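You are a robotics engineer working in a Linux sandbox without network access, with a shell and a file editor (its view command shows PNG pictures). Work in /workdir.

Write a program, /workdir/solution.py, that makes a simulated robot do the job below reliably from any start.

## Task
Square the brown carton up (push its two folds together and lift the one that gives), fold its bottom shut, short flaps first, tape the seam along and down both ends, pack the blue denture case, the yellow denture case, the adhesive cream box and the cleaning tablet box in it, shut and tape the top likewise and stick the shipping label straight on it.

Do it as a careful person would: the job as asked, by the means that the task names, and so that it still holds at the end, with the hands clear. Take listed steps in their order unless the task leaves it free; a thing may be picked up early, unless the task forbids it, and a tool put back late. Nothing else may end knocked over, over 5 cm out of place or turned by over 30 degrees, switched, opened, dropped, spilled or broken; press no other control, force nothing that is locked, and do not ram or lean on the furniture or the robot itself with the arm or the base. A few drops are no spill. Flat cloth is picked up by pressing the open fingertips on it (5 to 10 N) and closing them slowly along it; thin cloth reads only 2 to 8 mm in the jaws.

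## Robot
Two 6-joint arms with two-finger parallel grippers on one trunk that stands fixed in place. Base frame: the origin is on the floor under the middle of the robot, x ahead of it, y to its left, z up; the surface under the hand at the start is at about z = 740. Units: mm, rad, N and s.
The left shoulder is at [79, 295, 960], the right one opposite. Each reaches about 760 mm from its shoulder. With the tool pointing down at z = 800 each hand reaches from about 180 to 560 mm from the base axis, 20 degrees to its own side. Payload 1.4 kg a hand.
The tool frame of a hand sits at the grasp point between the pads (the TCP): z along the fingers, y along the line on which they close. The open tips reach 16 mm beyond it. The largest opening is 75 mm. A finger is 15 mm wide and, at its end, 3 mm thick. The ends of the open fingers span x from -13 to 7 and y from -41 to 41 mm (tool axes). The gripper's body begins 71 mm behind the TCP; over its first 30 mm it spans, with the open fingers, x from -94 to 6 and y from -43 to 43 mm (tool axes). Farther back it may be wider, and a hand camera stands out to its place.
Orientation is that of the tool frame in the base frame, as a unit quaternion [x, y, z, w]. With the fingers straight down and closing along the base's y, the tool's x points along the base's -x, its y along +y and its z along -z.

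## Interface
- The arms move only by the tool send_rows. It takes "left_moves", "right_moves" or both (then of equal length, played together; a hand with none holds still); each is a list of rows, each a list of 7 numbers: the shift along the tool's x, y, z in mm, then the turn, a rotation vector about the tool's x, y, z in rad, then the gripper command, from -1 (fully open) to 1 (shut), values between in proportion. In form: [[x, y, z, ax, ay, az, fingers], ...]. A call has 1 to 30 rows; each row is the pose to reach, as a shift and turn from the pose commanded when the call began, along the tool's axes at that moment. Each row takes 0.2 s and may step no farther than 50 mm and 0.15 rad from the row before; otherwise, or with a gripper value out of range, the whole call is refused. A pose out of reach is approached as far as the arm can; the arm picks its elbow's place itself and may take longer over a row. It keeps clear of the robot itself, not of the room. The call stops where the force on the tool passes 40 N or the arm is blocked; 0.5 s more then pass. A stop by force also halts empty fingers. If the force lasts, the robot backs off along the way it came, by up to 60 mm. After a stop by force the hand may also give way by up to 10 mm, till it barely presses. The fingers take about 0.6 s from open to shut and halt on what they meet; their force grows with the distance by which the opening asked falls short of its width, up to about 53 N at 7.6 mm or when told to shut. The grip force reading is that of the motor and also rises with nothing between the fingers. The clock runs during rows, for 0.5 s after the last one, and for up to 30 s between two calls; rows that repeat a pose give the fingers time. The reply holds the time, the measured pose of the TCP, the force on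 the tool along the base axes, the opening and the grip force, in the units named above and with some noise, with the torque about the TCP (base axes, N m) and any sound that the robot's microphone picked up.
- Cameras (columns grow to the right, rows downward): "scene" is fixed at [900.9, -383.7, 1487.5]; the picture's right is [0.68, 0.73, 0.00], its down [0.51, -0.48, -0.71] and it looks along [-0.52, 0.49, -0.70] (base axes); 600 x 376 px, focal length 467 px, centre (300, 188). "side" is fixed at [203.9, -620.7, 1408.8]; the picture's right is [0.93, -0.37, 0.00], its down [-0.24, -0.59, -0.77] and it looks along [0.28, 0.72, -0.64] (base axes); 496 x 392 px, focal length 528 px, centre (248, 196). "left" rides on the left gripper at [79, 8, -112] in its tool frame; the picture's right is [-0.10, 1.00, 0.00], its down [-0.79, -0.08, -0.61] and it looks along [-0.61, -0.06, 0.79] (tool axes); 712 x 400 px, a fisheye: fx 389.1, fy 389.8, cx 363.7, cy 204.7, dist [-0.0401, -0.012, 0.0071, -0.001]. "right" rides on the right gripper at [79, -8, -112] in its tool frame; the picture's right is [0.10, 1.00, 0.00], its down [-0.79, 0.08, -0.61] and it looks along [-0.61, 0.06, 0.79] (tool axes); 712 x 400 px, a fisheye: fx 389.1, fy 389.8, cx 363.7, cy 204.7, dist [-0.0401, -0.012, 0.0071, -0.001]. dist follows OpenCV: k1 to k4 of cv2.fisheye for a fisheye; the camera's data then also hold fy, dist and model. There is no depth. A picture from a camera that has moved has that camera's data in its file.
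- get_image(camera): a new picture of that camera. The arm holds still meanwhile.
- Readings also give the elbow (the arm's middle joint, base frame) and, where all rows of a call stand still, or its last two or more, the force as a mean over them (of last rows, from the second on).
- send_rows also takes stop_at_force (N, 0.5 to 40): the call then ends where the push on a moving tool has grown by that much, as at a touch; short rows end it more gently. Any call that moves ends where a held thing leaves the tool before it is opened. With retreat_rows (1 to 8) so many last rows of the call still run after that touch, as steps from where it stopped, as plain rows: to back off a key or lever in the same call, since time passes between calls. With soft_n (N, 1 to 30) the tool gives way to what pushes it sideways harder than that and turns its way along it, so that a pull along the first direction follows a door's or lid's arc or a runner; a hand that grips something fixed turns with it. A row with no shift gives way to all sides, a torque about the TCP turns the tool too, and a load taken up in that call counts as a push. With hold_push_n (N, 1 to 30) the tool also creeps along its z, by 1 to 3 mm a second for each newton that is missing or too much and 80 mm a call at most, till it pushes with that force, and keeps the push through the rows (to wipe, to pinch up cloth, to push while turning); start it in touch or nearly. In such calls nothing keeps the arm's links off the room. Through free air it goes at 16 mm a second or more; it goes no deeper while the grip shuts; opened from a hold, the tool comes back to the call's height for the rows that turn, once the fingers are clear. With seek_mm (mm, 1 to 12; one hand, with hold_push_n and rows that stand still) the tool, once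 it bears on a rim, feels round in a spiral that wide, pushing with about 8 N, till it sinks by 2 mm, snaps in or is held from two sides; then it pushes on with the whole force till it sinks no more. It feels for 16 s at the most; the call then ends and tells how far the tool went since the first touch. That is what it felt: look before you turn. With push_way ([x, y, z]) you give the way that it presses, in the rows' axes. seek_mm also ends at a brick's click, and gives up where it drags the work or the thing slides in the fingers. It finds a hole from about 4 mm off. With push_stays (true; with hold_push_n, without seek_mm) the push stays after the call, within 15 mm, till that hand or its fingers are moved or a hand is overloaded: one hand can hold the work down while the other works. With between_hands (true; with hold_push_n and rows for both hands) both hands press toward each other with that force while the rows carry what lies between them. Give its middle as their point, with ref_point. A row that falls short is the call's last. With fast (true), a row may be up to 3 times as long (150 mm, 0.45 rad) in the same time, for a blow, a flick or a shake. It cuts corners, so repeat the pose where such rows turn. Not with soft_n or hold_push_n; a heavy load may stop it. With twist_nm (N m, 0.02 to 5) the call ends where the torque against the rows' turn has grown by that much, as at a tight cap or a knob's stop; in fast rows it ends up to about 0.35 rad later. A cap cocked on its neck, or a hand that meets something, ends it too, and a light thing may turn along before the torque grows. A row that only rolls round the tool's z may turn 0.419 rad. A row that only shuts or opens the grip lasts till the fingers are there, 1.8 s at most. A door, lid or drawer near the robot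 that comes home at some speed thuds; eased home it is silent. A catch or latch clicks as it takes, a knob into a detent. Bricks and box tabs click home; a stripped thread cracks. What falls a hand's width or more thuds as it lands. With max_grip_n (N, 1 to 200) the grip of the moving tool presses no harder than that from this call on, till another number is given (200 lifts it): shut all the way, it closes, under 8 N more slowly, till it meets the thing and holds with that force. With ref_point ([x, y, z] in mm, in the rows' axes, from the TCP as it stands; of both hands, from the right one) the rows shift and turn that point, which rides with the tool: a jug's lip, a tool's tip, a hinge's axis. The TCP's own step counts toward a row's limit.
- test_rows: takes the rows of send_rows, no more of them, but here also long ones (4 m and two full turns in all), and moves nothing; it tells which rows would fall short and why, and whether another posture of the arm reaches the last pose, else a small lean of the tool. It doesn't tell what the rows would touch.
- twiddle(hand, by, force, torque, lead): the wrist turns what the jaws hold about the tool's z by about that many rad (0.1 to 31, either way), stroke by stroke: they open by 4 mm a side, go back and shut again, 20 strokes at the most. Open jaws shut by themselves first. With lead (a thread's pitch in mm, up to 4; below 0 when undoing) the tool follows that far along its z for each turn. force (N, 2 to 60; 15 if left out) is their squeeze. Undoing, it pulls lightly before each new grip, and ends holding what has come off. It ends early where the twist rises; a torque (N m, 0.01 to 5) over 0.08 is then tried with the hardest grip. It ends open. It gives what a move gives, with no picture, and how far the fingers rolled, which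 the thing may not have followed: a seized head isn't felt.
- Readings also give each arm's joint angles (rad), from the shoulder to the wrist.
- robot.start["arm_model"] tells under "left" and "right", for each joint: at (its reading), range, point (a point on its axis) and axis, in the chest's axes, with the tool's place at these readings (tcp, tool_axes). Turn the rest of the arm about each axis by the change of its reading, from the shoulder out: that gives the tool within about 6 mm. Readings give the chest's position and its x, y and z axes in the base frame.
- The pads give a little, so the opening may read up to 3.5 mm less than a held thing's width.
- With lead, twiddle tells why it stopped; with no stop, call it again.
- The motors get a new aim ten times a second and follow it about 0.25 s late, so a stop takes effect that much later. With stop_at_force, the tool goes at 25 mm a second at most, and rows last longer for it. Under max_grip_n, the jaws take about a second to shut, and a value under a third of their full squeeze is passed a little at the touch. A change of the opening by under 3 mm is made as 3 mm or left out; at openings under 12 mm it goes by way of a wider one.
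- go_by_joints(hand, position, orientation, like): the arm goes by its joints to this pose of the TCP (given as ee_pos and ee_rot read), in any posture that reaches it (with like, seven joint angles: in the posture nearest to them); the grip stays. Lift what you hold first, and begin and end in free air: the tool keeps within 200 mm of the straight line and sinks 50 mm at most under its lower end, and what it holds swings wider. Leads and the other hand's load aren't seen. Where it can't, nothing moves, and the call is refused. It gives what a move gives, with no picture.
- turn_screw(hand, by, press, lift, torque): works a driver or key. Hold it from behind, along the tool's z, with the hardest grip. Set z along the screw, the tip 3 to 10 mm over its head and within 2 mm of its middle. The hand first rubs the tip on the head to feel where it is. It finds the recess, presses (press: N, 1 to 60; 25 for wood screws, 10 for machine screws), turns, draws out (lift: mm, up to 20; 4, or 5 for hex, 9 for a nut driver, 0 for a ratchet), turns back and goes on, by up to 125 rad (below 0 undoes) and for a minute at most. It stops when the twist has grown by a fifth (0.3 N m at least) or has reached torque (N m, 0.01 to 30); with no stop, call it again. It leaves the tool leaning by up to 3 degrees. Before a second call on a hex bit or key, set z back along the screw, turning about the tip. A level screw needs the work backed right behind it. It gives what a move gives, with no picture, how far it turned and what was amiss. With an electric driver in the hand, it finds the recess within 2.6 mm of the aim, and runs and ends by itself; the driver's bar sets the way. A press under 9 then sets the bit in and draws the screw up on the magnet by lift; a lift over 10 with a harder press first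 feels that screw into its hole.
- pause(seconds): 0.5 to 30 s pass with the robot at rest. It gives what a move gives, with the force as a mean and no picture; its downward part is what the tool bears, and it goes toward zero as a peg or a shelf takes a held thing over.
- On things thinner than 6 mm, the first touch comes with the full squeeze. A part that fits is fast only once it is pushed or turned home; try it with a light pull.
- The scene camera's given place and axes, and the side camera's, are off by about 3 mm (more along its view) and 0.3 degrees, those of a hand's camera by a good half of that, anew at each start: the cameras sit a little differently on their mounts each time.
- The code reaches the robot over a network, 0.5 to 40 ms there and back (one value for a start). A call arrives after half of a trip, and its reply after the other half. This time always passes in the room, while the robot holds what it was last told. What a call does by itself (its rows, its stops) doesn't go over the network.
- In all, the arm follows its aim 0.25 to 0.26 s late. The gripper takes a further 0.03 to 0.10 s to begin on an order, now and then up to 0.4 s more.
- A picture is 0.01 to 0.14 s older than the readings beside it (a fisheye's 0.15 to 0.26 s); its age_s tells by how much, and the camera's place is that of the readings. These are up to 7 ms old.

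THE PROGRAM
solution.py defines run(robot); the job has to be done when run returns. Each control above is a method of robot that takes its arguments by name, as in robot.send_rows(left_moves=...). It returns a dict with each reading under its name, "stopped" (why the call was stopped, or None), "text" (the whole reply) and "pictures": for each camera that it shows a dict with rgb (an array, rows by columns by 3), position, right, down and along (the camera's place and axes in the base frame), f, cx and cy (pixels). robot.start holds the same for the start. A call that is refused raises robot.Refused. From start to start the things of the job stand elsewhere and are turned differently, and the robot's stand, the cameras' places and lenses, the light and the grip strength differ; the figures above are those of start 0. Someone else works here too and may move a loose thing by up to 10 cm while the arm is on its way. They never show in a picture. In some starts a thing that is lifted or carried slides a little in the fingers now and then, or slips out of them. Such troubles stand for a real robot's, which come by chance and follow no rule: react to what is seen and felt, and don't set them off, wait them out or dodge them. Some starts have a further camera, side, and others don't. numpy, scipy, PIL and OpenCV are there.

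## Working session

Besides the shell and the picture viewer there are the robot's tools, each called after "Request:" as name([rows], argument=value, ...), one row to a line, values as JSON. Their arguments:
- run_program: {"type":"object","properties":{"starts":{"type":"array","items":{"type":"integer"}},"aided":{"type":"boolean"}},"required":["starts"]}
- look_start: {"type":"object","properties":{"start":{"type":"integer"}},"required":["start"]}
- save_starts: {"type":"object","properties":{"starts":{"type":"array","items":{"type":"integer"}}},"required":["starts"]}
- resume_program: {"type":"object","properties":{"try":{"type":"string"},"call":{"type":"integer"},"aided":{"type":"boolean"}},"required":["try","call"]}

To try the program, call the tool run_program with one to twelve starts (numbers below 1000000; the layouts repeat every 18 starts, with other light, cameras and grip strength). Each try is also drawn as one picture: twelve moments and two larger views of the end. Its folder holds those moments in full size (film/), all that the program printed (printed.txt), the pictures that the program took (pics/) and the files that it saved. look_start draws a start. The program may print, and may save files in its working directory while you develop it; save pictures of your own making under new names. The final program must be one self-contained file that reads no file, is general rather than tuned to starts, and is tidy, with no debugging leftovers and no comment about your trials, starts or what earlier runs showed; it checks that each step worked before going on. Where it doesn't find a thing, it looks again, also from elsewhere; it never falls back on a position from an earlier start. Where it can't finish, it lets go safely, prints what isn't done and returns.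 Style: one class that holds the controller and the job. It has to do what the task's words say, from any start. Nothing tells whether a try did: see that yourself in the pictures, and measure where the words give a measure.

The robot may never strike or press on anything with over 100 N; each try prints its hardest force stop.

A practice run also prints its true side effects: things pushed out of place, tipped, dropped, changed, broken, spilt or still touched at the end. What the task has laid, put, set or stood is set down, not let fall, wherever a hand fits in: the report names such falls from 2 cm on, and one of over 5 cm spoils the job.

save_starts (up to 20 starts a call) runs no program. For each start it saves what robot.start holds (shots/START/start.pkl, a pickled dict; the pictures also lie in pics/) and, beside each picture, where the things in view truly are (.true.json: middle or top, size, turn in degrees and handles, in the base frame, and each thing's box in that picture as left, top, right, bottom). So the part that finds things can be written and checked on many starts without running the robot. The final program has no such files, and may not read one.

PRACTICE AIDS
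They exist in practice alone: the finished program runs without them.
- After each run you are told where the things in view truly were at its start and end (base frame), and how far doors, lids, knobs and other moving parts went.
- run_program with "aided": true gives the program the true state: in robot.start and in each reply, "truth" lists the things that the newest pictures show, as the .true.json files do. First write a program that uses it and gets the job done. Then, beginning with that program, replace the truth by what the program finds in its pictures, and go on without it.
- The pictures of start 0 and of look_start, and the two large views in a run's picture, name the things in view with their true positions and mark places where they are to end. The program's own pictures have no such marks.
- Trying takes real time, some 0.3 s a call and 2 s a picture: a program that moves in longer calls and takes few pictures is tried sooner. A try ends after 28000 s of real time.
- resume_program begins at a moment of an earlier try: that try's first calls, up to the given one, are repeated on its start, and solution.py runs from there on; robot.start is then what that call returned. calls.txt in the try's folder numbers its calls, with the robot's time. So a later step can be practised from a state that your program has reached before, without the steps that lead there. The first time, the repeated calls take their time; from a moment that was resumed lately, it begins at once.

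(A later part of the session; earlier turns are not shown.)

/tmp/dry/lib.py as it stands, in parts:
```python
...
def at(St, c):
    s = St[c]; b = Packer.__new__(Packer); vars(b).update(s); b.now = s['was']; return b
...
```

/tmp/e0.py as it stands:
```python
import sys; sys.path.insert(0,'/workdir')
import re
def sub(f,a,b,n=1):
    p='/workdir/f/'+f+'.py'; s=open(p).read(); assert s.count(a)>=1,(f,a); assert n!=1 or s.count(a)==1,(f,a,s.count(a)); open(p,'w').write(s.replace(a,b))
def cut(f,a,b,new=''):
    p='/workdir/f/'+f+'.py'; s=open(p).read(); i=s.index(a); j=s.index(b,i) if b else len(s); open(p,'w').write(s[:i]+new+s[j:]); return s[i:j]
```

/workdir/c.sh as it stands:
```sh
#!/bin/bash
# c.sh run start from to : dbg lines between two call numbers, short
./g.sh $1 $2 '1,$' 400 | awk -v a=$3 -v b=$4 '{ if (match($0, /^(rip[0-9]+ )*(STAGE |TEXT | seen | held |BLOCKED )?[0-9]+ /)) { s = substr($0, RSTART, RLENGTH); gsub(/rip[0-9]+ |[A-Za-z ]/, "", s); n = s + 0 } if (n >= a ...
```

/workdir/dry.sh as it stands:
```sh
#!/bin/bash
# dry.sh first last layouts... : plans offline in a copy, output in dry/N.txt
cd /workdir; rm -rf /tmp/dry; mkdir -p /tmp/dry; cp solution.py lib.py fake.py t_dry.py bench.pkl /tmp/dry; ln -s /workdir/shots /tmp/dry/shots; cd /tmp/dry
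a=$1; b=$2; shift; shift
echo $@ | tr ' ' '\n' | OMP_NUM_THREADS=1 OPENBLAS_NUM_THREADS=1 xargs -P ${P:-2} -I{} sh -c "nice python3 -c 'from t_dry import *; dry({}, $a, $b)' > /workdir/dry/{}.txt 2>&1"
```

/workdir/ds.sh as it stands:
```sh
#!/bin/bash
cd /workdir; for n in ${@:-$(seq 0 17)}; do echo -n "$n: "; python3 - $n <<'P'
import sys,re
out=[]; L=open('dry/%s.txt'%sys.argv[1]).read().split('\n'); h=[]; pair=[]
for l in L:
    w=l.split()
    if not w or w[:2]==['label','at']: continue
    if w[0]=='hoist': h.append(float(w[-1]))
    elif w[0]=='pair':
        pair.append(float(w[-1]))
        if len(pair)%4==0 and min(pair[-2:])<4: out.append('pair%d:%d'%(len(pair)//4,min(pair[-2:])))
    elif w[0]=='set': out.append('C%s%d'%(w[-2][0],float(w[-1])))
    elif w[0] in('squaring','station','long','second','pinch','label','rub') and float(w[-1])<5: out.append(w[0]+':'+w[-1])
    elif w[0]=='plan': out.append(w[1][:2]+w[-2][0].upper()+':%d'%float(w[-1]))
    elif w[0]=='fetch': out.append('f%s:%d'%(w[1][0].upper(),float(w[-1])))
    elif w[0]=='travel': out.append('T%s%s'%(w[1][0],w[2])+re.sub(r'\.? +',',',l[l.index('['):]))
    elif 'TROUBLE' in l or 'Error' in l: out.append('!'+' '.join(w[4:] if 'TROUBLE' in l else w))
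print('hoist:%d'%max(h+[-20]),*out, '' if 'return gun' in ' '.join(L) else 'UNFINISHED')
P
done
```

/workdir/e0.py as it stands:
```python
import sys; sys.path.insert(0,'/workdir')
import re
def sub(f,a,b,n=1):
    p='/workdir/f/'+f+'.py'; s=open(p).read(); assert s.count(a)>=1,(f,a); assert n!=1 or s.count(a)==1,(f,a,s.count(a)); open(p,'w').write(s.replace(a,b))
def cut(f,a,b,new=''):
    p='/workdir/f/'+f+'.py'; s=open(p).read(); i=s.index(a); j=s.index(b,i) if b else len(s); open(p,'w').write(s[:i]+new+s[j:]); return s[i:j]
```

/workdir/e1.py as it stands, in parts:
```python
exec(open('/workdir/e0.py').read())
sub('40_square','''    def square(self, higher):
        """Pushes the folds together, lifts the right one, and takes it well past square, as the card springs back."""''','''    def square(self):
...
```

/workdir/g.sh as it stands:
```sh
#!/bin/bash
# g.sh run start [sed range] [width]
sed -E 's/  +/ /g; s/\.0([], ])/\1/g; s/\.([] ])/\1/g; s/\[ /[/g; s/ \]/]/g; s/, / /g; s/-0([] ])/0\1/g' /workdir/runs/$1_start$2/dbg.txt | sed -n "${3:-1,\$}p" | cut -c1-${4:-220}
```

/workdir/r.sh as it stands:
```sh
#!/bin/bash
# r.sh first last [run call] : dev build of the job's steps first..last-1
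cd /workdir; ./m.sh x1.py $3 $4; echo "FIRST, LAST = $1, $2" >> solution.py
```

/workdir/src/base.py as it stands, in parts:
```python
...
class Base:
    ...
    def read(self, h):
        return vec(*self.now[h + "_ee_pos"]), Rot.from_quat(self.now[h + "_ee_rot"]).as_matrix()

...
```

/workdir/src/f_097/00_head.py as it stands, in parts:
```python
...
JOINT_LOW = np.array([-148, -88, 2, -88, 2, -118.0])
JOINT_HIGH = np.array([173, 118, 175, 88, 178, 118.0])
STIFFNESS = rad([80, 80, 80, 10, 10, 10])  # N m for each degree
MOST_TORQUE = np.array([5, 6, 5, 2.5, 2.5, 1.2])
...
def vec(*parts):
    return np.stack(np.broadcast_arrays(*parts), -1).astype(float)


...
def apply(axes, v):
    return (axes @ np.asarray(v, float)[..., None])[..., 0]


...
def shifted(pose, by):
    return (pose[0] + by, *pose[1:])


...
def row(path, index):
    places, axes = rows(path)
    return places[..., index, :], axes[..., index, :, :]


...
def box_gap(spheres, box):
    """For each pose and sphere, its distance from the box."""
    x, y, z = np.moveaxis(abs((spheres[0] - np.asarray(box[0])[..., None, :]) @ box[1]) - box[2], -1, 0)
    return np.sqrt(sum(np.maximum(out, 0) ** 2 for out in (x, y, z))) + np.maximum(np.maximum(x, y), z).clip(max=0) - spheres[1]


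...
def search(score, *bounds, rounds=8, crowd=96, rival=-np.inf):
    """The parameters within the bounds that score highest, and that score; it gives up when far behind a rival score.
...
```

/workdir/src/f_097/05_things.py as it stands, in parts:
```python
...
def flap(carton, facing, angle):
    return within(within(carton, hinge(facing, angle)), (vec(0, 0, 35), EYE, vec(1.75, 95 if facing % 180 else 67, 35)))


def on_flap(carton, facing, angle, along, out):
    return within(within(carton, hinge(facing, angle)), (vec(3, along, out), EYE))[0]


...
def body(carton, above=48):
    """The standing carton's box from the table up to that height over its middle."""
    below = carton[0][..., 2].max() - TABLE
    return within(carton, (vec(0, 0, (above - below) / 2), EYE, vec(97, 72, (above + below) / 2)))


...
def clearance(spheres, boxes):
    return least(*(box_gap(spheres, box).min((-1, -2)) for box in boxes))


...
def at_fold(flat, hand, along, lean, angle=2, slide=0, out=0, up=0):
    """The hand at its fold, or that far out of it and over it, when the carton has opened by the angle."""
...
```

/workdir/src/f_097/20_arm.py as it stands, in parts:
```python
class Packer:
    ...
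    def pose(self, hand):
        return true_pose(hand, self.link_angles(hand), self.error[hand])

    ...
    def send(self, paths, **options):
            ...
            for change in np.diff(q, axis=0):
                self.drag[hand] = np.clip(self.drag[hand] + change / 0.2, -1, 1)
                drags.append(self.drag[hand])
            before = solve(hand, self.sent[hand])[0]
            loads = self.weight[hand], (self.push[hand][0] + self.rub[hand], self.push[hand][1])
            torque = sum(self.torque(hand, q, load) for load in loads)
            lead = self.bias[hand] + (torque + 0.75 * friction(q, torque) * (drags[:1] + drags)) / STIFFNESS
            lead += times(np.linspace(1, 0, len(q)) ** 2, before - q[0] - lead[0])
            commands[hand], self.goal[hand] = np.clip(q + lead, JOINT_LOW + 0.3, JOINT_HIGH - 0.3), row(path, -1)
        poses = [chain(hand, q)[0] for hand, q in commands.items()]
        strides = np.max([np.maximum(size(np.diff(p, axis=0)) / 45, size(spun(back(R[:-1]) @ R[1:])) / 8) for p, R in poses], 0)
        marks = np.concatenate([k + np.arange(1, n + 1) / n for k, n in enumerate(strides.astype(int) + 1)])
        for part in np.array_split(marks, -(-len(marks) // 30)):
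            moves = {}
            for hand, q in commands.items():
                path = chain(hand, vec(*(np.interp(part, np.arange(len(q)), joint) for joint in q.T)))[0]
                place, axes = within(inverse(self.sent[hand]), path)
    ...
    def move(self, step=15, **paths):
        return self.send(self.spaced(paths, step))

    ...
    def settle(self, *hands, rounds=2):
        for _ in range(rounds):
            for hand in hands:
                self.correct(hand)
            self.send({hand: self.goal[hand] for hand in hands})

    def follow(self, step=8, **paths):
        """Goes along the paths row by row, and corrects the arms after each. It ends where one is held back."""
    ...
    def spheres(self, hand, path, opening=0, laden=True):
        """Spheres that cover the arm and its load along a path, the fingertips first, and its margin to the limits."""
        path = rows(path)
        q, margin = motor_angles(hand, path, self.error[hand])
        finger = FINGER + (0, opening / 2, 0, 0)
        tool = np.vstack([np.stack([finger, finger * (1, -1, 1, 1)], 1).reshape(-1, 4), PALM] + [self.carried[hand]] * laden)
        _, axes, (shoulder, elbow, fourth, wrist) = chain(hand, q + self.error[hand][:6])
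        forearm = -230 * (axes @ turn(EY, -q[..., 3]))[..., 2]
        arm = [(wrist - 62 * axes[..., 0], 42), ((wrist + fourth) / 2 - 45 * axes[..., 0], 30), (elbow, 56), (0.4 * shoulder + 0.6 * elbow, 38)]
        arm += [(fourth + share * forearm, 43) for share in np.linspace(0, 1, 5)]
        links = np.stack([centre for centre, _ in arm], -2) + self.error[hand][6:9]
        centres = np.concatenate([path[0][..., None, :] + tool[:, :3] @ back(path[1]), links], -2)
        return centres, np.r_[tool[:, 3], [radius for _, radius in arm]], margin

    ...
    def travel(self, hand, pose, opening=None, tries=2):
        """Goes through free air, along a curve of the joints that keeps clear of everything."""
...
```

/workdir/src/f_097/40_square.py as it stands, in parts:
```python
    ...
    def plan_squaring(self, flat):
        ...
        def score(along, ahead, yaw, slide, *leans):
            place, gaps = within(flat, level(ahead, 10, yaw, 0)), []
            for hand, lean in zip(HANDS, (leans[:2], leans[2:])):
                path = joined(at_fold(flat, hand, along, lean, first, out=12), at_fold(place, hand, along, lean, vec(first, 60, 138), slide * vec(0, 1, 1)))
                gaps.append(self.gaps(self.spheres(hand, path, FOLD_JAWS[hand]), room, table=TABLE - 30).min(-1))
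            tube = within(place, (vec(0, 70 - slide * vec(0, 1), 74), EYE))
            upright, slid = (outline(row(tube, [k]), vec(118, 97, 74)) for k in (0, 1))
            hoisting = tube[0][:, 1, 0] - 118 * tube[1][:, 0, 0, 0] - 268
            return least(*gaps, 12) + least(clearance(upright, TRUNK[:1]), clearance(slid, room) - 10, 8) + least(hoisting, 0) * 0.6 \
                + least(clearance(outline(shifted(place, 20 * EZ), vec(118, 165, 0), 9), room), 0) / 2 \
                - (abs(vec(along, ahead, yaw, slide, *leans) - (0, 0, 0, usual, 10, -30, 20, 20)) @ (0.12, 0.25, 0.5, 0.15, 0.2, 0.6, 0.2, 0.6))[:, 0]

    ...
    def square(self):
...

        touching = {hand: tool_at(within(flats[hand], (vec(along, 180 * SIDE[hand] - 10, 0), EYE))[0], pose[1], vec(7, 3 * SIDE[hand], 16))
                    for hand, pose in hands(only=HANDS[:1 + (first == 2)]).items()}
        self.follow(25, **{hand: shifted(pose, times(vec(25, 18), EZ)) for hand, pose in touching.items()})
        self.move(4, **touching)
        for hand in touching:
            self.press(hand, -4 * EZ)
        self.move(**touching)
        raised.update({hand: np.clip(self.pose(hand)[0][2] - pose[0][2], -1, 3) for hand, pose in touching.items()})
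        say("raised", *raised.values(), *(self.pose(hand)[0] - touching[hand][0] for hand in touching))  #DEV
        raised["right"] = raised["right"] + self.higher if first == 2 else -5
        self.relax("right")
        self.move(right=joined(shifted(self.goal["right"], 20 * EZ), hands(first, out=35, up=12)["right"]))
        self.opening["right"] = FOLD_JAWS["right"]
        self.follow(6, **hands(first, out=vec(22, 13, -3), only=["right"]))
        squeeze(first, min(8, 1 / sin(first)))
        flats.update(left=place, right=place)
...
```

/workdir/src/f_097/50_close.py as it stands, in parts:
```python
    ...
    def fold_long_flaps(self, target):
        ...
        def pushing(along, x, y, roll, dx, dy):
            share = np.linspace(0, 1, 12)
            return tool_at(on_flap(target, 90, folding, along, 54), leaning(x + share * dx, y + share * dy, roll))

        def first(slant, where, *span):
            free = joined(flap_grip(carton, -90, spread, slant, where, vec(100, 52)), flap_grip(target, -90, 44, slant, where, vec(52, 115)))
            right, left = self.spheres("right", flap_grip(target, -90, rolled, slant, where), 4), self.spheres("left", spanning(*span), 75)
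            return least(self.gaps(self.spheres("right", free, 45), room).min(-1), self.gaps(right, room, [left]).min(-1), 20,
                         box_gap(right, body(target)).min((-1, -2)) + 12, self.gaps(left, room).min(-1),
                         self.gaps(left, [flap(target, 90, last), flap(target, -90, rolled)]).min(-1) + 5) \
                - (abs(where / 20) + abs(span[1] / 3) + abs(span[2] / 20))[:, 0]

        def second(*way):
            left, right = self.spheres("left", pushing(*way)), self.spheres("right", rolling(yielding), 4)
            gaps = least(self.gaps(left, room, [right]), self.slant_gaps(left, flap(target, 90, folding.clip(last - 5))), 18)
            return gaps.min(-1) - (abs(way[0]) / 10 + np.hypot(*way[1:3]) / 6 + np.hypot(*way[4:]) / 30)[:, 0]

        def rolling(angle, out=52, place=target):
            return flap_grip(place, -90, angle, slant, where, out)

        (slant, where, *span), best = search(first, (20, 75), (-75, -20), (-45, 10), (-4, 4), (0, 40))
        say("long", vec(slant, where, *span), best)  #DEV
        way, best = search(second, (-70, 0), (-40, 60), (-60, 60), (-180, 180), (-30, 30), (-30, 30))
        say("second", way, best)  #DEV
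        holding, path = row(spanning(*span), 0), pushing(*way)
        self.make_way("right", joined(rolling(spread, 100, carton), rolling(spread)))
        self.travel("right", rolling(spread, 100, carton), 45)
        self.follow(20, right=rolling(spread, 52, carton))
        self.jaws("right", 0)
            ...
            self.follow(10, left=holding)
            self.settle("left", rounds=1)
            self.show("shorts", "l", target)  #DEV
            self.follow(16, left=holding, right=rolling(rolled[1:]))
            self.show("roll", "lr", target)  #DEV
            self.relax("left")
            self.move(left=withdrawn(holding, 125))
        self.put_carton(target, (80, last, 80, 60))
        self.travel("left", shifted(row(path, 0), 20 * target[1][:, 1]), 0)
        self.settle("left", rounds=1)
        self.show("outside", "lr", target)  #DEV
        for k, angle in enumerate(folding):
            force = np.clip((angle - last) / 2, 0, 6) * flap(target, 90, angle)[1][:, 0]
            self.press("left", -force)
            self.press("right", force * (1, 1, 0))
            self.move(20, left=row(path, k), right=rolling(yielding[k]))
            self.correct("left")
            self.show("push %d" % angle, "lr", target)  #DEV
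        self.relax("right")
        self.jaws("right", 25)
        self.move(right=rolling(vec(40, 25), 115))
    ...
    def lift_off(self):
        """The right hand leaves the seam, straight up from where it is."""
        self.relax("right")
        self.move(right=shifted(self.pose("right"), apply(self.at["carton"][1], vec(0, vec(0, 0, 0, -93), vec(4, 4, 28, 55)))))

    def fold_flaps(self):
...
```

```bash
cd /workdir && ./c.sh 097 165 280 322 170; ./c.sh 097 160 270 291 170; ./c.sh 097 165 55 84 170;  for s in 192 210 149 150 154 155 158 161 164 175; do echo "== $s"; grep -A5 " outside " runs/097_start$s/dbg.txt | head -5 | tail -4 | sed -E 's/ [a-zA-Z]+[fw]=(90|89)//g; s/ t90//; s/\. +/ /g; s/\[ +/[/g' | cut -c1-170; done
```

```text
 seen 285 carton q85 [361 88 859] 30 err [1 -3 0] [0 0 0] shear -1.9 +1 flaps [72 -15 74 -15] [8 -2 2 0]
STAGE 285 443s long flaps
station [346.8 64.3 31.9 0.6] 58.5
 [30.1 34 30.1 35]
long [75 -75 -32.8 0.1 17.1] 15.4
second [-0.1 18 -25.2 79.4 -26.9 -1.4] 11.9
290 gripped bbf=-15 Fbf=-15 lbf=72 lw=88 rbf=74 [363 88 901] -151 |r [-60 -81 93] e [0 2 -1] 0 F [3 0 -2]
293 set bbf=-15 Fbf=-15 lbf=72 lw=84 rbf=74 [356 73 901] -148 |r [-59 -83 94] e [0 0 -1] 0 F [-6 -1 2]
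303 shorts bbf=-14 Fbf=-16 Ftf=-2 lbf=100 lw=87 rbf=102 [356 65 901] -150 |l [-2 18 40] e [-2 0 -2] 0 F [1 0 -2]
315 roll bbf=59 Fbf=-16 Ftf=2 lbf=98 lw=87 rbf=98 [344 75 901] -147 |l [2 15 43] e [2 -2 1] 1 F [0 1 3] |r [-59 -23 72] e [0 6 0] 1 F [-1 2 -3]
318 outside bbf=59 Fbf=-16 lbf=86 lw=87 rbf=88 [343 77 901] -147 |l [-1 125 89] e [-1 0 0] 0 F [0 -1 -1] |r [-60 -21 72] e [0 7 0] 1 F [0 1 -3]
319 push -37 bbf=60 Fbf=-16 lbf=86 lw=87 rbf=88 [343 77 901] -147 |l [-3 106 86] e [-4 1 -3] 1 F [0 -1 -1] |r [-60 -22 72] e [-1 6 0] 1 F [1 0 -4]
320 push -25 bbf=60 Fbf=-12 lbf=86 lw=87 rbf=88 [343 77 901] -147 |l [-2 98 92] e [-2 3 -4] 1 F [0 -1 1] |r [-60 -22 72] e [-1 6 0] 1 F [1 0 -4]
321 push -12 bbf=60 lbf=86 lw=87 rbf=88 [343 76 901] -147 |l [-1 87 95] e [-1 2 -5] 1 F [1 -2 2] |r [-60 -21 72] e [0 7 0] 2 F [1 2 -4]
322 push 0 bbf=58 Fbf=2 lbf=86 lw=88 rbf=88 [337 83 901] -146 |l [6 55 120] e [5 -19 18] 6 F [0 -3 0] |r [-58 -15 74] e [1 14 1] 3 F [0 5 -3]
283 roll bbf=59 Fbf=-14 Ftf=3 lbf=101 lw=87 rbf=98 [391 46 902] -155 |l [-2 29 42] e [-2 1 0] 0 F [0 0 4] |r [-59 -29 74] e [1 -1 2] 1 F [-2 2 -3]
286 outside bbf=60 Fbf=-37 lbf=86 lw=87 rbf=88 [392 41 902] -156 |l [3 118 106] e [3 -1 12] 3 F [-1 -2 -10] |r [-60 -32 74] e [-1 -3 2] 1 F [0 2 -4]
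287 push -29 bbf=61 Fbf=-46 lbf=86 lw=87 rbf=88 [395 32 901] -158 |l [5 116 98] e [5 17 4] 3 F [-1 -5 -11] |r [-62 -39 73] e [-3 -10 1] 3 F [0 4 -3]
288 push -17 bbf=62 Fbf=-44 lbf=86 lw=87 rbf=88 [395 23 901] -160 |l [6 106 99] e [6 16 0] 3 F [-2 -8 -13] |r [-66 -45 71] e [-6 -17 -1] 5 F [2 4 -4]
289 push -6 bbf=63 btf=2 Fbf=-2 lbf=86 lw=87 rbf=88 [396 20 900] -160 t89 |l [2 58 118] e [2 -21 17] 6 F [-2 -8 -14] |r [-66 -47 71] e [-7 -18 -1] 6 F [3 6 -5]
290 push 5 bbf=58 btf=-2 Fbf=49 lbf=88 lw=87 rbf=88 [387 46 901] -155 |l [-2 27 97] e [-3 -41 -5] 8 F [-1 -4 -7] |r [-61 -27 75] e [-1 3 0] 2 F [1 6 -4]
291 push 16 bbf=55 Fbf=50 lbf=88 lw=87 rbf=88 [389 44 901] -155 |l [-2 24 96] e [-2 -34 -5] 7 F [-1 -5 -8] |r [-61 -31 77] e [-1 2 -1] 4 F [0 7 -4]
== 192
292 push -34 bbf=60 Fbf=-14 lbf=86 lw=87 rbf=88 [354.0, 219.0, 901.0] -153 |l [0 106 91.] e [0 3 0.] 1 F [0 0 0.] |r [-57 -27 74.] e [0 1 2.] 0 F [0 1 -3.]
293 push -22 bbf=60 Fbf=-14 lbf=86 lw=87 rbf=88 [354.0, 219.0, 901.0] -153 |l [-1 94 97.] e [-1 0 0.] 0 F [0 0 0.] |r [-57 -27 74.] e [0 1 2.] 0 F [0 1 -3.]
294 push -10 bbf=60 Fbf=-4 lbf=86 lw=87 rbf=88 [354.0, 219.0, 902.0] -153 |l [0 84 100.] e [0 1 -1.] 0 F [0 -2 1.] |r [-57 -26 74.] e [0 3 2.] 1 F [0 2 -3.]
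295 push 1 bbf=58 btf=-1 Fbf=14 lbf=86 lw=87 rbf=88 [351.0, 222.0, 902.0] -152 |l [0 69 103.] e [0 -3 1.] 1 F [0 -4 1.] |r [-57 -23 76.] e [0 7 2.] 1 F [0 5 -4.]
== 210
391 push -35 bbf=60 Fbf=-15 lbf=86 lw=88 rbf=88 [356.0, 213.0, 901.0] -153 |l [-1 103 90.] e [-1 -1 0.] 0 F [0 1 1.] |r [-58 -29 72.] e [0 -1 0.] 1 F [-1 0 -3.]
392 push -23 bbf=60 Fbf=-13 lbf=86 lw=88 rbf=88 [356.0, 213.0, 901.0] -153 |l [1 96 95.] e [0 2 -1.] 0 F [0 -1 -1.] |r [-58 -29 72.] e [0 -1 0.] 1 F [-1 0 -3.]
393 push -11 bbf=60 Fbf=-3 lbf=86 lw=88 rbf=88 [356.0, 212.0, 902.0] -153 |l [0 83 100.] e [0 -1 0.] 0 F [0 -2 0.] |r [-59 -28 72.] e [-1 1 0.] 0 F [0 2 -3.]
394 push 0 bbf=58 Fbf=17 lbf=86 lw=88 rbf=88 [353.0, 216.0, 901.0] -153 |l [0 66 103.] e [0 -6 1.] 1 F [0 -4 0.] |r [-58 -24 74.] e [0 6 1.] 1 F [-1 5 -2.]
== 149
TEXT 286 head pan, tilt: [0.096, 1.044]
286 push -35 bbf=60 Fbf=-14 lbf=87 rbf=88 [387.0, 34.0, 901.0] -157 |l [-2 104 88.] e [-2 0 -2.] 0 F [0 1 2.] |r [-59 -28 72.] e [1 1 0.] 0 F [-1 -1 -3.]
TEXT 287 head pan, tilt: [0.096, 1.044]
287 push -23 bbf=60 Fbf=-12 lbf=87 rbf=88 [388.0, 34.0, 901.0] -157 |l [-1 98 95.] e [-1 3 -2.] 1 F [0 0 2.] |r [-59 -28 72.] e [1 1 0.] 0 F [-1 -1 -3.]
== 150
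287 push -34 bbf=60 Fbf=-14 lbf=86 lw=87 [351.0, 76.0, 901.0] -152 |l [1 106 89.] e [1 3 -2.] 1 F [0 0 0.] |r [-59 -27 73.] e [0 2 1.] 0 F [-2 0 -3.]
288 push -22 bbf=60 Fbf=-11 lbf=86 lw=87 [351.0, 76.0, 901.0] -152 |l [1 96 94.] e [1 3 -3.] 1 F [0 0 1.] |r [-59 -27 73.] e [0 2 1.] 0 F [-2 0 -3.]
289 push -10 bbf=61 lbf=86 lw=87 rbf=88 [350.0, 75.0, 902.0] -152 t91 |l [0 83 100.] e [0 0 -1.] 0 F [0 -2 1.] |r [-59 -27 73.] e [0 2 1.] 1 F [-1 2 -4.]
290 push 1 bbf=58 Fbf=23 lbf=86 lw=88 rbf=88 [346.0, 78.0, 901.0] -152 |l [3 57 113.] e [3 -14 11.] 4 F [0 -4 0.] |r [-60 -24 75.] e [0 6 1.] 2 F [-2 5 -2.]
== 154
285 push -34 bbf=59 Fbf=-14 lbf=86 lw=87 rbf=88 [402.0, 53.0, 902.0] -165 |l [-1 106 90.] e [-1 3 -1.] 0 F [0 0 1.] |r [-59 -25 73.] e [0 4 2.] 1 F [-1 1 -4.]
286 push -22 bbf=59 Fbf=-13 lbf=86 lw=87 rbf=88 [402.0, 53.0, 902.0] -165 |l [1 95 96.] e [1 1 0.] 0 F [0 0 0.] |r [-59 -25 73.] e [0 4 1.] 0 F [-1 1 -4.]
287 push -10 bbf=60 Fbf=-2 lbf=86 lw=87 rbf=88 [402.0, 53.0, 902.0] -164 |l [0 84 99.] e [0 1 -1.] 1 F [0 -2 0.] |r [-59 -25 73.] e [0 4 1.] 1 F [-1 3 -5.]
288 push 1 bbf=57 btf=-1 Fbf=19 lbf=86 lw=87 rbf=88 [398.0, 57.0, 901.0] -164 |l [0 68 103.] e [0 -3 1.] 1 F [0 -4 2.] |r [-59 -20 75.] e [0 10 1.] 2 F [-1 6 -3.]
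== 155
283 push -36 bbf=59 Fbf=-14 lbf=86 lw=87 rbf=91 [421.0, 75.0, 902.0] -161 |l [-1 104 91.] e [-1 -1 2.] 0 F [0 0 0.] |r [-59 -27 74.] e [0 2 2.] 0 F [-1 1 -4.]
284 push -24 bbf=59 Fbf=-14 lbf=86 lw=87 rbf=91 [421.0, 75.0, 902.0] -161 |l [-1 95 96.] e [-1 0 0.] 0 F [0 1 1.] |r [-59 -27 74.] e [0 2 2.] 0 F [-1 1 -4.]
285 push -11 bbf=60 Fbf=-2 lbf=86 lw=87 rbf=91 [421.0, 75.0, 901.0] -161 |l [0 85 99.] e [0 1 -1.] 1 F [0 -3 0.] |r [-59 -26 74.] e [0 3 2.] 0 F [-1 3 -4.]
286 push 0 bbf=58 btf=-1 Fbf=18 lbf=86 lw=87 rbf=88 [418.0, 79.0, 901.0] -160 |l [5 66 109.] e [5 -7 7.] 2 F [0 -4 0.] |r [-58 -23 76.] e [1 7 2.] 1 F [-2 6 -5.]
== 158
286 push -35 bbf=59 Fbf=-14 lbf=86 lw=87 rbf=88 [410.0, 43.0, 901.0] -165 |l [-2 105 91.] e [-2 1 0.] 0 F [0 0 0.] |r [-60 -29 73.] e [0 0 1.] 0 F [-1 1 -3.]
287 push -23 bbf=59 Fbf=-9 lbf=86 lw=87 rbf=88 [410.0, 43.0, 901.0] -165 |l [-2 97 93.] e [-2 3 -3.] 1 F [0 -1 0.] |r [-60 -29 73.] e [0 0 1.] 0 F [-1 1 -3.]
288 push -11 bbf=60 lbf=86 lw=87 rbf=88 [409.0, 44.0, 902.0] -165 t91 |l [-3 83 97.] e [-3 0 -3.] 1 F [0 -1 2.] |r [-60 -27 73.] e [0 3 1.] 1 F [0 2 -3.]
289 push 0 bbf=57 Fbf=23 lbf=86 lw=88 rbf=88 [407.0, 48.0, 902.0] -165 |l [6 61 112.] e [6 -11 10.] 3 F [0 -5 0.] |r [-60 -23 74.] e [0 7 1.] 1 F [0 5 -2.]
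== 161
283 push -35 bbf=60 Fbf=-15 lbf=86 lw=87 rbf=88 [392.0, -30.0, 901.0] -164 |l [-1 105 89.] e [-1 1 -1.] 0 F [0 1 1.] |r [-59 -29 73.] e [1 1 1.] 0 F [-1 2 -3.]
284 push -23 bbf=60 Fbf=-12 lbf=86 lw=87 rbf=88 [392.0, -30.0, 901.0] -164 |l [1 98 94.] e [1 4 -2.] 1 F [0 0 1.] |r [-59 -29 73.] e [1 1 1.] 0 F [-1 2 -3.]
285 push -11 bbf=60 lbf=86 lw=87 rbf=88 [392.0, -30.0, 902.0] -164 |l [1 83 100.] e [1 0 -1.] 1 F [0 -3 1.] |r [-59 -28 72.] e [1 2 1.] 0 F [0 3 -4.]
286 push 0 bbf=58 Fbf=21 lbf=86 lw=88 rbf=88 [388.0, -26.0, 901.0] -163 |l [4 61 112.] e [4 -11 10.] 2 F [0 -5 -1.] |r [-59 -25 73.] e [1 6 0.] 1 F [0 6 -3.]
== 164
280 push -35 bbf=59 Fbf=-14 lbf=86 lw=87 rbf=88 [351.0, 59.0, 901.0] -152 |l [3 107 89.] e [2 3 -1.] 0 F [0 0 0.] |r [-59 -26 74.] e [1 3 2.] 1 F [0 2 -1.]
281 push -23 bbf=59 Fbf=-14 lbf=86 lw=87 rbf=88 [351.0, 59.0, 901.0] -152 |l [2 96 96.] e [1 1 0.] 0 F [-1 -1 -1.] |r [-59 -26 74.] e [1 3 2.] 1 F [0 2 -1.]
282 push -11 bbf=59 Fbf=-2 lbf=86 lw=87 rbf=88 [351.0, 60.0, 901.0] -152 |l [1 86 98.] e [0 2 -2.] 0 F [-1 -3 -1.] |r [-59 -25 74.] e [1 4 2.] 1 F [0 3 -2.]
283 push 0 bbf=57 Fbf=22 lbf=86 lw=88 rbf=88 [347.0, 62.0, 901.0] -151 |l [3 66 106.] e [2 -7 4.] 2 F [0 -5 0.] |r [-59 -22 75.] e [1 8 2.] 2 F [0 6 -2.]
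== 175
284 push -36 bbf=59 Fbf=-14 lbf=86 lw=88 rbf=88 [427.0, 57.0, 901.0] -162 |l [-1 107 89.] e [-1 2 -1.] 0 F [0 0 0.] |r [-58 -27 73.] e [2 2 1.] 0 F [0 1 -3.]
285 push -24 bbf=59 Fbf=-12 lbf=86 lw=88 rbf=88 [427.0, 57.0, 901.0] -162 |l [0 99 93.] e [0 3 -3.] 1 F [0 0 1.] |r [-58 -27 73.] e [2 2 1.] 0 F [0 1 -3.]
286 push -12 bbf=59 Fbf=-1 lbf=86 lw=88 rbf=88 [427.0, 57.0, 902.0] -162 |l [1 85 99.] e [1 1 -1.] 0 F [0 -3 1.] |r [-58 -25 74.] e [2 3 2.] 1 F [1 3 -4.]
287 push 0 bbf=57 Fbf=23 lbf=86 lw=88 rbf=88 [425.0, 62.0, 901.0] -161 |l [6 62 110.] e [6 -11 8.] 3 F [-1 -4 0.] |r [-57 -21 75.] e [2 8 2.] 2 F [0 5 -2.]
```

```bash
cd /workdir && grep -v "^  seen" runs/097_start165/dbg.txt | sed -E 's/\. +/ /g; s/\[ +/[/g; s/ +/ /g' | cut -c1-170 | awk '/^squaring/{n++} n>=1' | head -42; cat t_sq.py
```

```text
squaring [20 10.2 0.1 111 10.4 -29.9 13.1 20.1] 6.0
own [1.5 5.2] [0.1 14 ]
raised 0.1 3.0 [-0.9 -0.1 0.1] [2.4 -0 3 ]
113 2 8 N gap 259.3 lw=2 [306.0, 187.0, 816.0] -74 t1 |l [4 138 10.] e [-8 -22 7.] 5 F [0 -1 1.] |r [14 -121 24.] e [0 41 10.] 8 F [0 1 0.]
114 2 10 N gap 243.9 lw=2 [307.0, 180.0, 817.0] -73 t2 |l [3 133 13.] e [-17 -32 10.] 8 F [0 -1 1.] |r [19 -110 34.] e [-1 55 21.] 11 F [0 1 0.]
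115 14 10 N gap 241.3 lw=2 [307.0, 180.0, 817.0] -73 t2 |l [2 133 13.] e [-18 -32 10.] 8 F [0 -1 1.] |r [15 -105 54.] e [-5 56 12.] 11 F [0 0 0.]
116 50 6 N gap 249.0 lw=2 [306.0, 182.0, 814.0] -74 t0 |l [10 142 10.] e [-10 -23 7.] 6 F [0 -1 -1.] |r [14 -83 115.] e [-6 32 0.] 5 F [0 0 1.]
STAGE 124 188s the carton doesn't come square
squaring [18.6 12.5 -0 88.7 10.2 -29.9 19 14 ] 1.4
own [3.4 7.1] [1.7 11.1]
raised 0.4 3.0 [-1.1 1.2 0.4] [2.5 0.3 10 ]
146 2 8 N gap 323.5 lw=2 [303.0, 187.0, 814.0] -72 t0 |l [9 160 4.] e [-1 -1 0.] 0 F [0 -6 0.] |r [16 -163 13.] e [3 1 1.] 1 F [0 9 -1.]
147 2 10 N gap 324.2 lw=2 [304.0, 189.0, 814.0] -72 t0 |l [8 162 4.] e [-10 -3 1.] 2 F [1 -9 -1.] |r [19 -162 12.] e [0 3 0.] 1 F [0 10 0.]
148 14 10 N gap 324.2 lw=2 [301.0, 194.0, 819.0] -72 t3 |l [8 162 4.] e [-10 -3 1.] 2 F [1 -9 -1.] |r [15 -161 33.] e [-3 0 -8.] 1 F [-1 10 0.]
149 18 15 N gap 319.9 lw=12 [305.0, 192.0, 817.0] -71 t2 |l [8 162 4.] e [-10 -3 1.] 2 F [1 -14 -2.] |r [24 -154 53.] e [5 4 3.] 1 F [-1 15 -1.]
150 25 15 N gap 313.0 lw=27 [308.0, 188.0, 814.0] -70 t0 |l [8 162 4.] e [-11 -3 0.] 2 F [1 -14 -1.] |r [28 -143 73.] e [9 9 7.] 2 F [0 15 -3.]
151 40 8 N gap 304.4 lw=42 [308.0, 188.0, 814.0] -70 t0 |l [9 163 4.] e [-10 -2 0.] 2 F [1 -8 -2.] |r [26 -125 102.] e [8 7 5.] 2 F [-1 8 -2.]
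152 50 6 N gap 290.5 lw=56 [308.0, 187.0, 814.0] -70 t0 |l [8 162 4.] e [-10 -3 0.] 3 F [1 -6 -3.] |r [23 -102 123.] e [5 13 9.] 3 F [0 5 -2.]
153 60 3 N gap 281.1 lw=63 [307.0, 187.0, 814.0] -70 t0 |l [8 163 4.] e [-10 -2 0.] 3 F [1 -4 -3.] |r [21 -87 132.] e [2 8 4.] 2 F [0 3 -2.]
160 slid lw=63 [339.0, 108.0, 818.0] -74 t3 |l [23 79 13.] e [-3 0 0.] 1 F [0 -4 1.] |r [20 -180 127.] e [1 0 1.] 1 F [0 3 -3.]
165 upright lw=108 [341.0, 107.0, 819.0] -75 t4 |l [25 77 13.] e [0 -2 1.] 1 F [0 -1 1.] |r [20 -77 140.] e [1 12 0.] 2 F [0 1 -2.]
169 over lw=135 [340.0, 111.0, 813.0] -75 t0 |r [18 -13 105.] e [0 -3 7.] 0 F [1 2 -7.]
STAGE 177 254s gun rest [0.3 267.9 -37.6] 29
185 at gun lw=92 [341.0, 106.0, 813.0] -75 t0 |l [-65 -15 -17.] e [-1 1 0.] 0 F [0 0 0.]
STAGE 199 282s the carton doesn't stand on its end
hoist left 1 [33.5 -21.2 -10.4 87.3 -0.4] 9.7
hoist right -1 [32.7 54.9 -15.3 88.8 -14.8] 4.0
hoist right 1 [21.8 42.4 -39.8 91.5 2.6] -17.5
205 in lw=92 [341.0, 106.0, 813.0] -75 t0 |l [309 81 875.] e [0 1 0.] 0 F [1 0 0.]
206 hoist bbf=-26 lw=93 t4 |l [318 79 910.] e [5 -1 8.] 2 F [1 -1 -3.]
207 hoist bbf=-16 lw=91 [361.0, 110.0, 852.0] -72 t17 |l [356 90 940.] e [1 -2 1.] 1 F [1 0 -1.]
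208 hoist bbf=-14 lw=91 [373.0, 118.0, 889.0] -73 t33 |l [391 102 976.] e [0 1 -1.] 0 F [0 0 0.]
209 hoist bbf=-11 lw=91 [317.0, 108.0, 920.0] -74 t51 |l [360 97 998.] e [-5 3 -4.] 2 F [0 0 1.]
210 hoist bbf=-11 lw=91 [280.0, 92.0, 934.0] -74 t63 |l [337 87 1003.] e [1 0 -1.] 0 F [-1 0 2.]
211 hoist bbf=-11 lw=91 [314.0, 102.0, 929.0] -74 t73 |l [382 99 987.] e [1 1 1.] 0 F [0 0 1.]
212 hoist bbf=-8 lw=89 [346.0, 113.0, 916.0] -75 t79 |l [419 107 968.] e [-1 -2 1.] 1 F [0 1 1.]
213 hoist lw=87 [377.0, 123.0, 905.0] -75 t89 |l [453 115 943.] e [1 -3 3.] 1 F [1 1 -1.]
STAGE 222 317s the long flaps don't stay folded
STAGE 222 317s the short flaps don't stay folded
station [357.4 85.9 30.6 0 ] 49.6
 [23.9 34.3 23.7 35 ]
STAGE 222 317s the carton doesn't get to its place
import re,sys,glob,numpy as np
out=[]
for f in sorted(sum((glob.glob('runs/%s_start*/dbg.txt'%r) for r in sys.argv[1:]),[])):
    T=open(f).read().split("the carton doesn't come square")[1:]
    for k,t in enumerate(T):
        t=t.split('STAGE')[0]
        m=re.findall(r'squaring \[(.*?)\]',t)
        if not m: continue
        w=[float(x) for x in m[-1].split()]
        R=re.findall(r'\d+ (\d+) (\d+) N gap (\S+) (.*?)t(\d+) \|l \[(.*?)\] e \[(.*?)\].*?\|r \[(.*?)\] e \[(.*?)\]',t)
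        if len(R)<3 or R[0][0]!='2': continue
        ra=re.search(r'raised (\S+) (\S+)',t)
        cr=next((r for r in R if (x:=re.search(r'lw=(\d+)',r[3])) and int(x[1])>4),None)
        l,el,r=[[int(float(x)) for x in R[1][i].split()] for i in (5,6,7)]
        out.append((int(cr[1]) if cr else 99,'%s %3s.%d al%3d ah%3d yw%3d L%2d/%3d R%2d/%2d raised %4s %4s gap %s z %d %2d dx %3d'%(f[5:8],f.split('/')[1][9:],k,*w[:3],*w[4:],ra[1],ra[2],R[1][2],l[2],r[2],r[0]-l[0])))
for c,s in sorted(out): print(c,s)
```

```bash
cd /workdir && grep -h "^raised" runs/09[0167]_start*/dbg.txt | sed -E 's/\. +/ /g; s/\[ +/[/g; s/ +/ /g' | python3 -c "
import sys,re
L=[[float(x) for x in re.findall(r'-?\d+\.?\d*',l)] for l in sys.stdin]
print(sorted(round(l[-1],1) for l in L if len(l)==8)); print(sorted(round(l[4],1) for l in L if len(l)==8))"; python3 t_sq.py 097 096
```

```text
[-1.2, -1.0, -1.0, -0.3, -0.1, -0.1, -0.0, 0.1, 0.2, 0.3, 0.4, 0.4, 0.6, 0.6, 0.6, 0.6, 0.7, 0.8, 0.9, 0.9, 0.9, 0.9, 1.0, 1.0, 1.0, 1.1, 1.1, 1.2, 1.3, 1.4, 1.5, 1.6, 1.6, 1.7, 1.8, 1.8, 2.0, 2.0, 2.0, 2.0, 2.1, 2.2, 2.2, 2.3, 2.4, 2.4, 2.4, 2.6, 2.7, 3.0, 3.0, 4.0, 6.5, 10.0, 15.1]
[-0.6, -0.6, -0.4, -0.3, -0.1, -0.1, -0.1, 0.0, -0.0, 0.0, 0.1, 0.1, 0.3, 0.3, 0.4, 0.4, 0.5, 0.5, 0.5, 0.6, 0.7, 0.7, 0.8, 0.9, 0.9, 0.9, 0.9, 1.0, 1.2, 1.3, 1.3, 1.3, 1.4, 1.4, 1.4, 1.4, 1.5, 1.6, 1.6, 1.6, 1.7, 1.7, 1.8, 1.8, 1.9, 2.0, 2.2, 2.2, 2.3, 2.7, 2.7, 3.0, 3.1, 3.4, 3.6]
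15 096 144.0 al-22 ah  0 yw  0 L12/-26 R19/19 raised  2.0  2.7 gap 323.9 z 6 11 dx   1
15 096 145.0 al -6 ah  0 yw  0 L14/-27 R19/20 raised  0.4 -1.0 gap 323.7 z 4  9 dx  -4
15 096 146.3 al 14 ah 13 yw -8 L10/-29 R 3/15 raised  1.5  2.0 gap 323.7 z 5 12 dx  14
15 096 148.0 al -1 ah  0 yw -4 L19/-22 R19/20 raised -0.1  0.9 gap 324.2 z 4 11 dx  13
15 096 152.0 al  0 ah  0 yw  0 L11/-28 R19/19 raised  1.6  0.7 gap 323.2 z 6 11 dx   8
15 096 153.0 al-18 ah  0 yw  0 L15/-24 R20/20 raised  0.3  2.0 gap 324.3 z 4 11 dx -12
15 096 156.0 al  0 ah 23 yw -7 L 9/-29 R34/20 raised  2.3 -0.3 gap 324.0 z 6 10 dx  20
15 096 159.0 al 18 ah 26 yw  0 L 3/-24 R18/18 raised  2.2  1.5 gap 326.6 z 6  9 dx   4
15 097 149.0 al -9 ah  0 yw -1 L25/-23 R19/20 raised -0.4 -0.0 gap 324.5 z 3 12 dx   9
15 097 150.0 al  8 ah 21 yw -3 L 9/-27 R20/19 raised -0.1  0.8 gap 324.6 z 4 11 dx  17
15 097 154.0 al  0 ah  0 yw  0 L10/-30 R19/20 raised  1.4  1.3 gap 324.7 z 5 12 dx -12
15 097 155.0 al -8 ah  0 yw -7 L20/-22 R20/20 raised  1.4  1.0 gap 322.5 z 5 13 dx  30
15 097 158.0 al  3 ah  0 yw  0 L 9/-22 R20/20 raised  1.0  2.1 gap 325.6 z 4 13 dx   7
15 097 161.0 al  0 ah  0 yw  0 L 9/-22 R20/19 raised  0.9  2.4 gap 324.7 z 5 12 dx   0
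15 097 164.0 al  6 ah 21 yw -3 L10/-30 R 6/20 raised  1.6  2.4 gap 324.8 z 5 10 dx  20
15 097 165.1 al 18 ah 12 yw  0 L10/-29 R19/14 raised  0.4  3.0 gap 324.2 z 4 12 dx  11
15 097 175.0 al  0 ah  0 yw  0 L10/-29 R20/20 raised  0.5  1.1 gap 324.5 z 4 12 dx   9
15 097 192.0 al -1 ah 21 yw -7 L 9/-30 R31/21 raised  3.0  0.6 gap 323.8 z 6 12 dx  20
15 097 210.2 al  6 ah 19 yw-13 L12/-29 R37/19 raised  1.4  3.0 gap 324.3 z 5 14 dx  27
17 096 147.0 al 20 ah 10 yw  0 L10/-30 R14/16 raised  0.5 -0.1 gap 324.2 z 4  8 dx   8
17 096 174.0 al -1 ah 23 yw -7 L 8/-29 R31/21 raised  3.6  1.2 gap 324.0 z 8 10 dx   2
17 097 160.0 al-21 ah  0 yw  0 L14/-26 R20/20 raised  1.7  0.4 gap 325.6 z 5 10 dx   8
20 096 151.0 al  0 ah  0 yw  0 L10/-30 R19/20 raised  0.0  0.3 gap 325.5 z 4 10 dx  -1
20 096 157.1 al  0 ah  0 yw  0 L10/-30 R20/20 raised  0.9 -1.1 gap 324.5 z 4  8 dx   6
99 096 146.0 al 13 ah 19 yw -3 L 9/-29 R10/19 raised  1.3  1.7 gap 325.4 z 4  8 dx  23
99 096 146.1 al  1 ah 17 yw -6 L10/-30 R 3/15 raised  1.4  0.2 gap 324.2 z 5  9 dx  18
99 096 146.2 al 16 ah 13 yw -8 L10/-27 R 3/14 raised  2.4  7.5 gap 213.0 z 18 47 dx  41
99 096 157.0 al -3 ah  0 yw  0 L10/-30 R20/19 raised  0.7  0.4 gap 324.8 z 5  9 dx   4
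99 097 165.0 al 20 ah 10 yw  0 L10/-29 R13/20 raised  0.1  3.0 gap 243.9 z 13 34 dx  16
99 097 210.0 al -1 ah 23 yw -7 L 9/-27 R32/21 raised  1.8  0.6 gap 212.9 z 20 39 dx  12
99 097 210.1 al -5 ah 29 yw-13 L 8/-30 R37/20 raised  1.8  3.0 gap 219.3 z 19 42 dx  12
```

```bash
cd /workdir && ./ds.sh > /tmp/ds_old.txt; cat > /tmp/e.py <<'E'
exec(open('/workdir/e0.py').read())
sub('20_arm','(elbow, 56)','(elbow, 67)')
sub('20_arm','np.clip(q + lead, JOINT_LOW + 0.3, JOINT_HIGH - 0.3)','np.clip(q + lead, JOINT_LOW + 0.3 + ELBOW_BEND, JOINT_HIGH - 0.3)')
sub('00_head','STIFFNESS = ','ELBOW_BEND = np.array([0, 0, 20, 0, 0, 0])  # keeps the commands off the stretched arm\nSTIFFNESS = ')
sub('40_square','at_fold(flat, hand, along, lean, first, out=12)','at_fold(flat, hand, along, lean, first, out=vec(12, -10))')
sub('40_square','pose[0][2], -1, 3)','pose[0][2], 0, 2)')
sub('50_close','box_gap(right, body(target)).min((-1, -2)) + 12,','clearance(right, [body(target), flap(target, 90, -2)]) + 11,')
sub('50_close','search(first, (20, 75), (-75, -20),','search(first, (50, 84), (-76, -35),')
sub('50_close','on_flap(target, 90, folding, along, 54)','on_flap(target, 90, folding, along, 52)')
sub('50_close','np.clip((angle - last) / 2, 0, 6)','np.clip((angle - last) / 3, 0, 5.7)')
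sub('50_close','''        self.travel("left", shifted(row(path, 0), 20 * target[1][:, 1]), 0)
        self.settle("left", rounds=1)
''','''        self.travel("left", shifted(row(path, 0), target[1] @ vec(0, 20, 50)), 0)
        self.follow(30, left=shifted(row(path, 0), 15 * target[1][:, 1]))
''')
sub('50_close','''        self.move(right=shifted(self.pose("right"), apply(self.at["carton"][1], vec(0, vec(0, 0, 0, -93), vec(4, 4, 28, 55)))))
''','''        path = shifted(self.pose("right"), apply(self.at["carton"][1], vec(0, vec(0, 0, -4, -93), vec(4, 4, 28, 55))))
        if not (self.move(right=path) or self.move(right=row(path, -1))):
            raise RuntimeError("the right hand doesn't get off the seam")
''')
E
python3 /tmp/e.py && ./r.sh 0 11 && (time ./dry.sh 1 11 3 12 7 2 ) 2>&1 | grep real; ./ds.sh 3 12 7 2; grep -E "^(3|12|7|2):" /tmp/ds_old.txt; grep -h -E "^(long|squaring)" dry/{3,12,7,2}.txt
```

```text
real	3m22.502s
3: hoist:9 squaring:4.2 Cr20 blL:11 yeL:10 clL:-53 Cl25 clL:-49 fL:-10 clL:11 adL:12 Cl25 
12: hoist:-10 squaring:-24.0 Cl1 clL:12 blL:11 yeL:11 adR:10 Cl25 Tl0[13,-7,-7.] 
7: hoist:16 Cr21 pair2:-2 clR:12 blL:-20 Cl25 blL:-20 fL:9 blL:11 yeL:-55 yeL:-55 fL:2 yeR:11 adR:12 Cl25 
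2: hoist:8 squaring:3.9 Cr21 clR:9 blL:9 yeL:6 adR:12 Cl25 
2: hoist:8 squaring:3.3 Tl-2[-4,-9,-9.] Cr21 Tl-7[52,-9,-9.] blL:6 yeL:5 Cl25 yeL:10 clR:11 adR:12 Cl25 Tl-7[54,-9,-9.] Tl-3[-7,-9,-9.] 
3: hoist:9 squaring:4.2 Cr20 blL:11 yeL:10 clL:-53 Cl25 clL:-37 fL:-7 clR:12 adR:5 Cl25 
7: hoist:16 Cr21 pair2:-2 clR:12 blL:-20 Cl25 blL:-20 fL:9 blL:10 yeL:-54 yeL:-54 fL:2 yeR:11 adR:12 Cl25 
12: hoist:-7 squaring:-24.0 Cl0 clL:12 yeL:11 blL:11 adR:10 Cl25 Tl0[13,-7,-7.] 
squaring [ 20.   13.1   0.1 106.   10.6 -29.9  14.7  19.4] 4.2
long [ 77.  -75.5 -28.8   0.1  19.8] 15.2
long [ 73.1 -76.  -29.5   0.   17.2] 11.1
squaring [  0.5  28.2  -7.  148.2   8.9 -30.   36.2  20.2] -24.0
long [ 78.1 -69.3 -24.5   0.8  30.4] 12.9
long [ 76.8 -64.2 -45.    1.7   3.3] 7.2
squaring [  0.1   0.    0.1 110.1  34.4 -26.   19.8  20. ] 12.6
long [ 76.5 -74.7 -28.3   0.6  20.5] 15.0
long [ 73.7 -76.  -31.    0.   18.3] 12.3
squaring [  0.7  18.2  -3.8  32.2   9.3 -29.9   6.   19.9] 3.9
long [ 74.4 -76.  -30.3  -0.1  18.1] 13.6
long [ 73.  -75.9 -26.2   0.   18.3] 11.1
```

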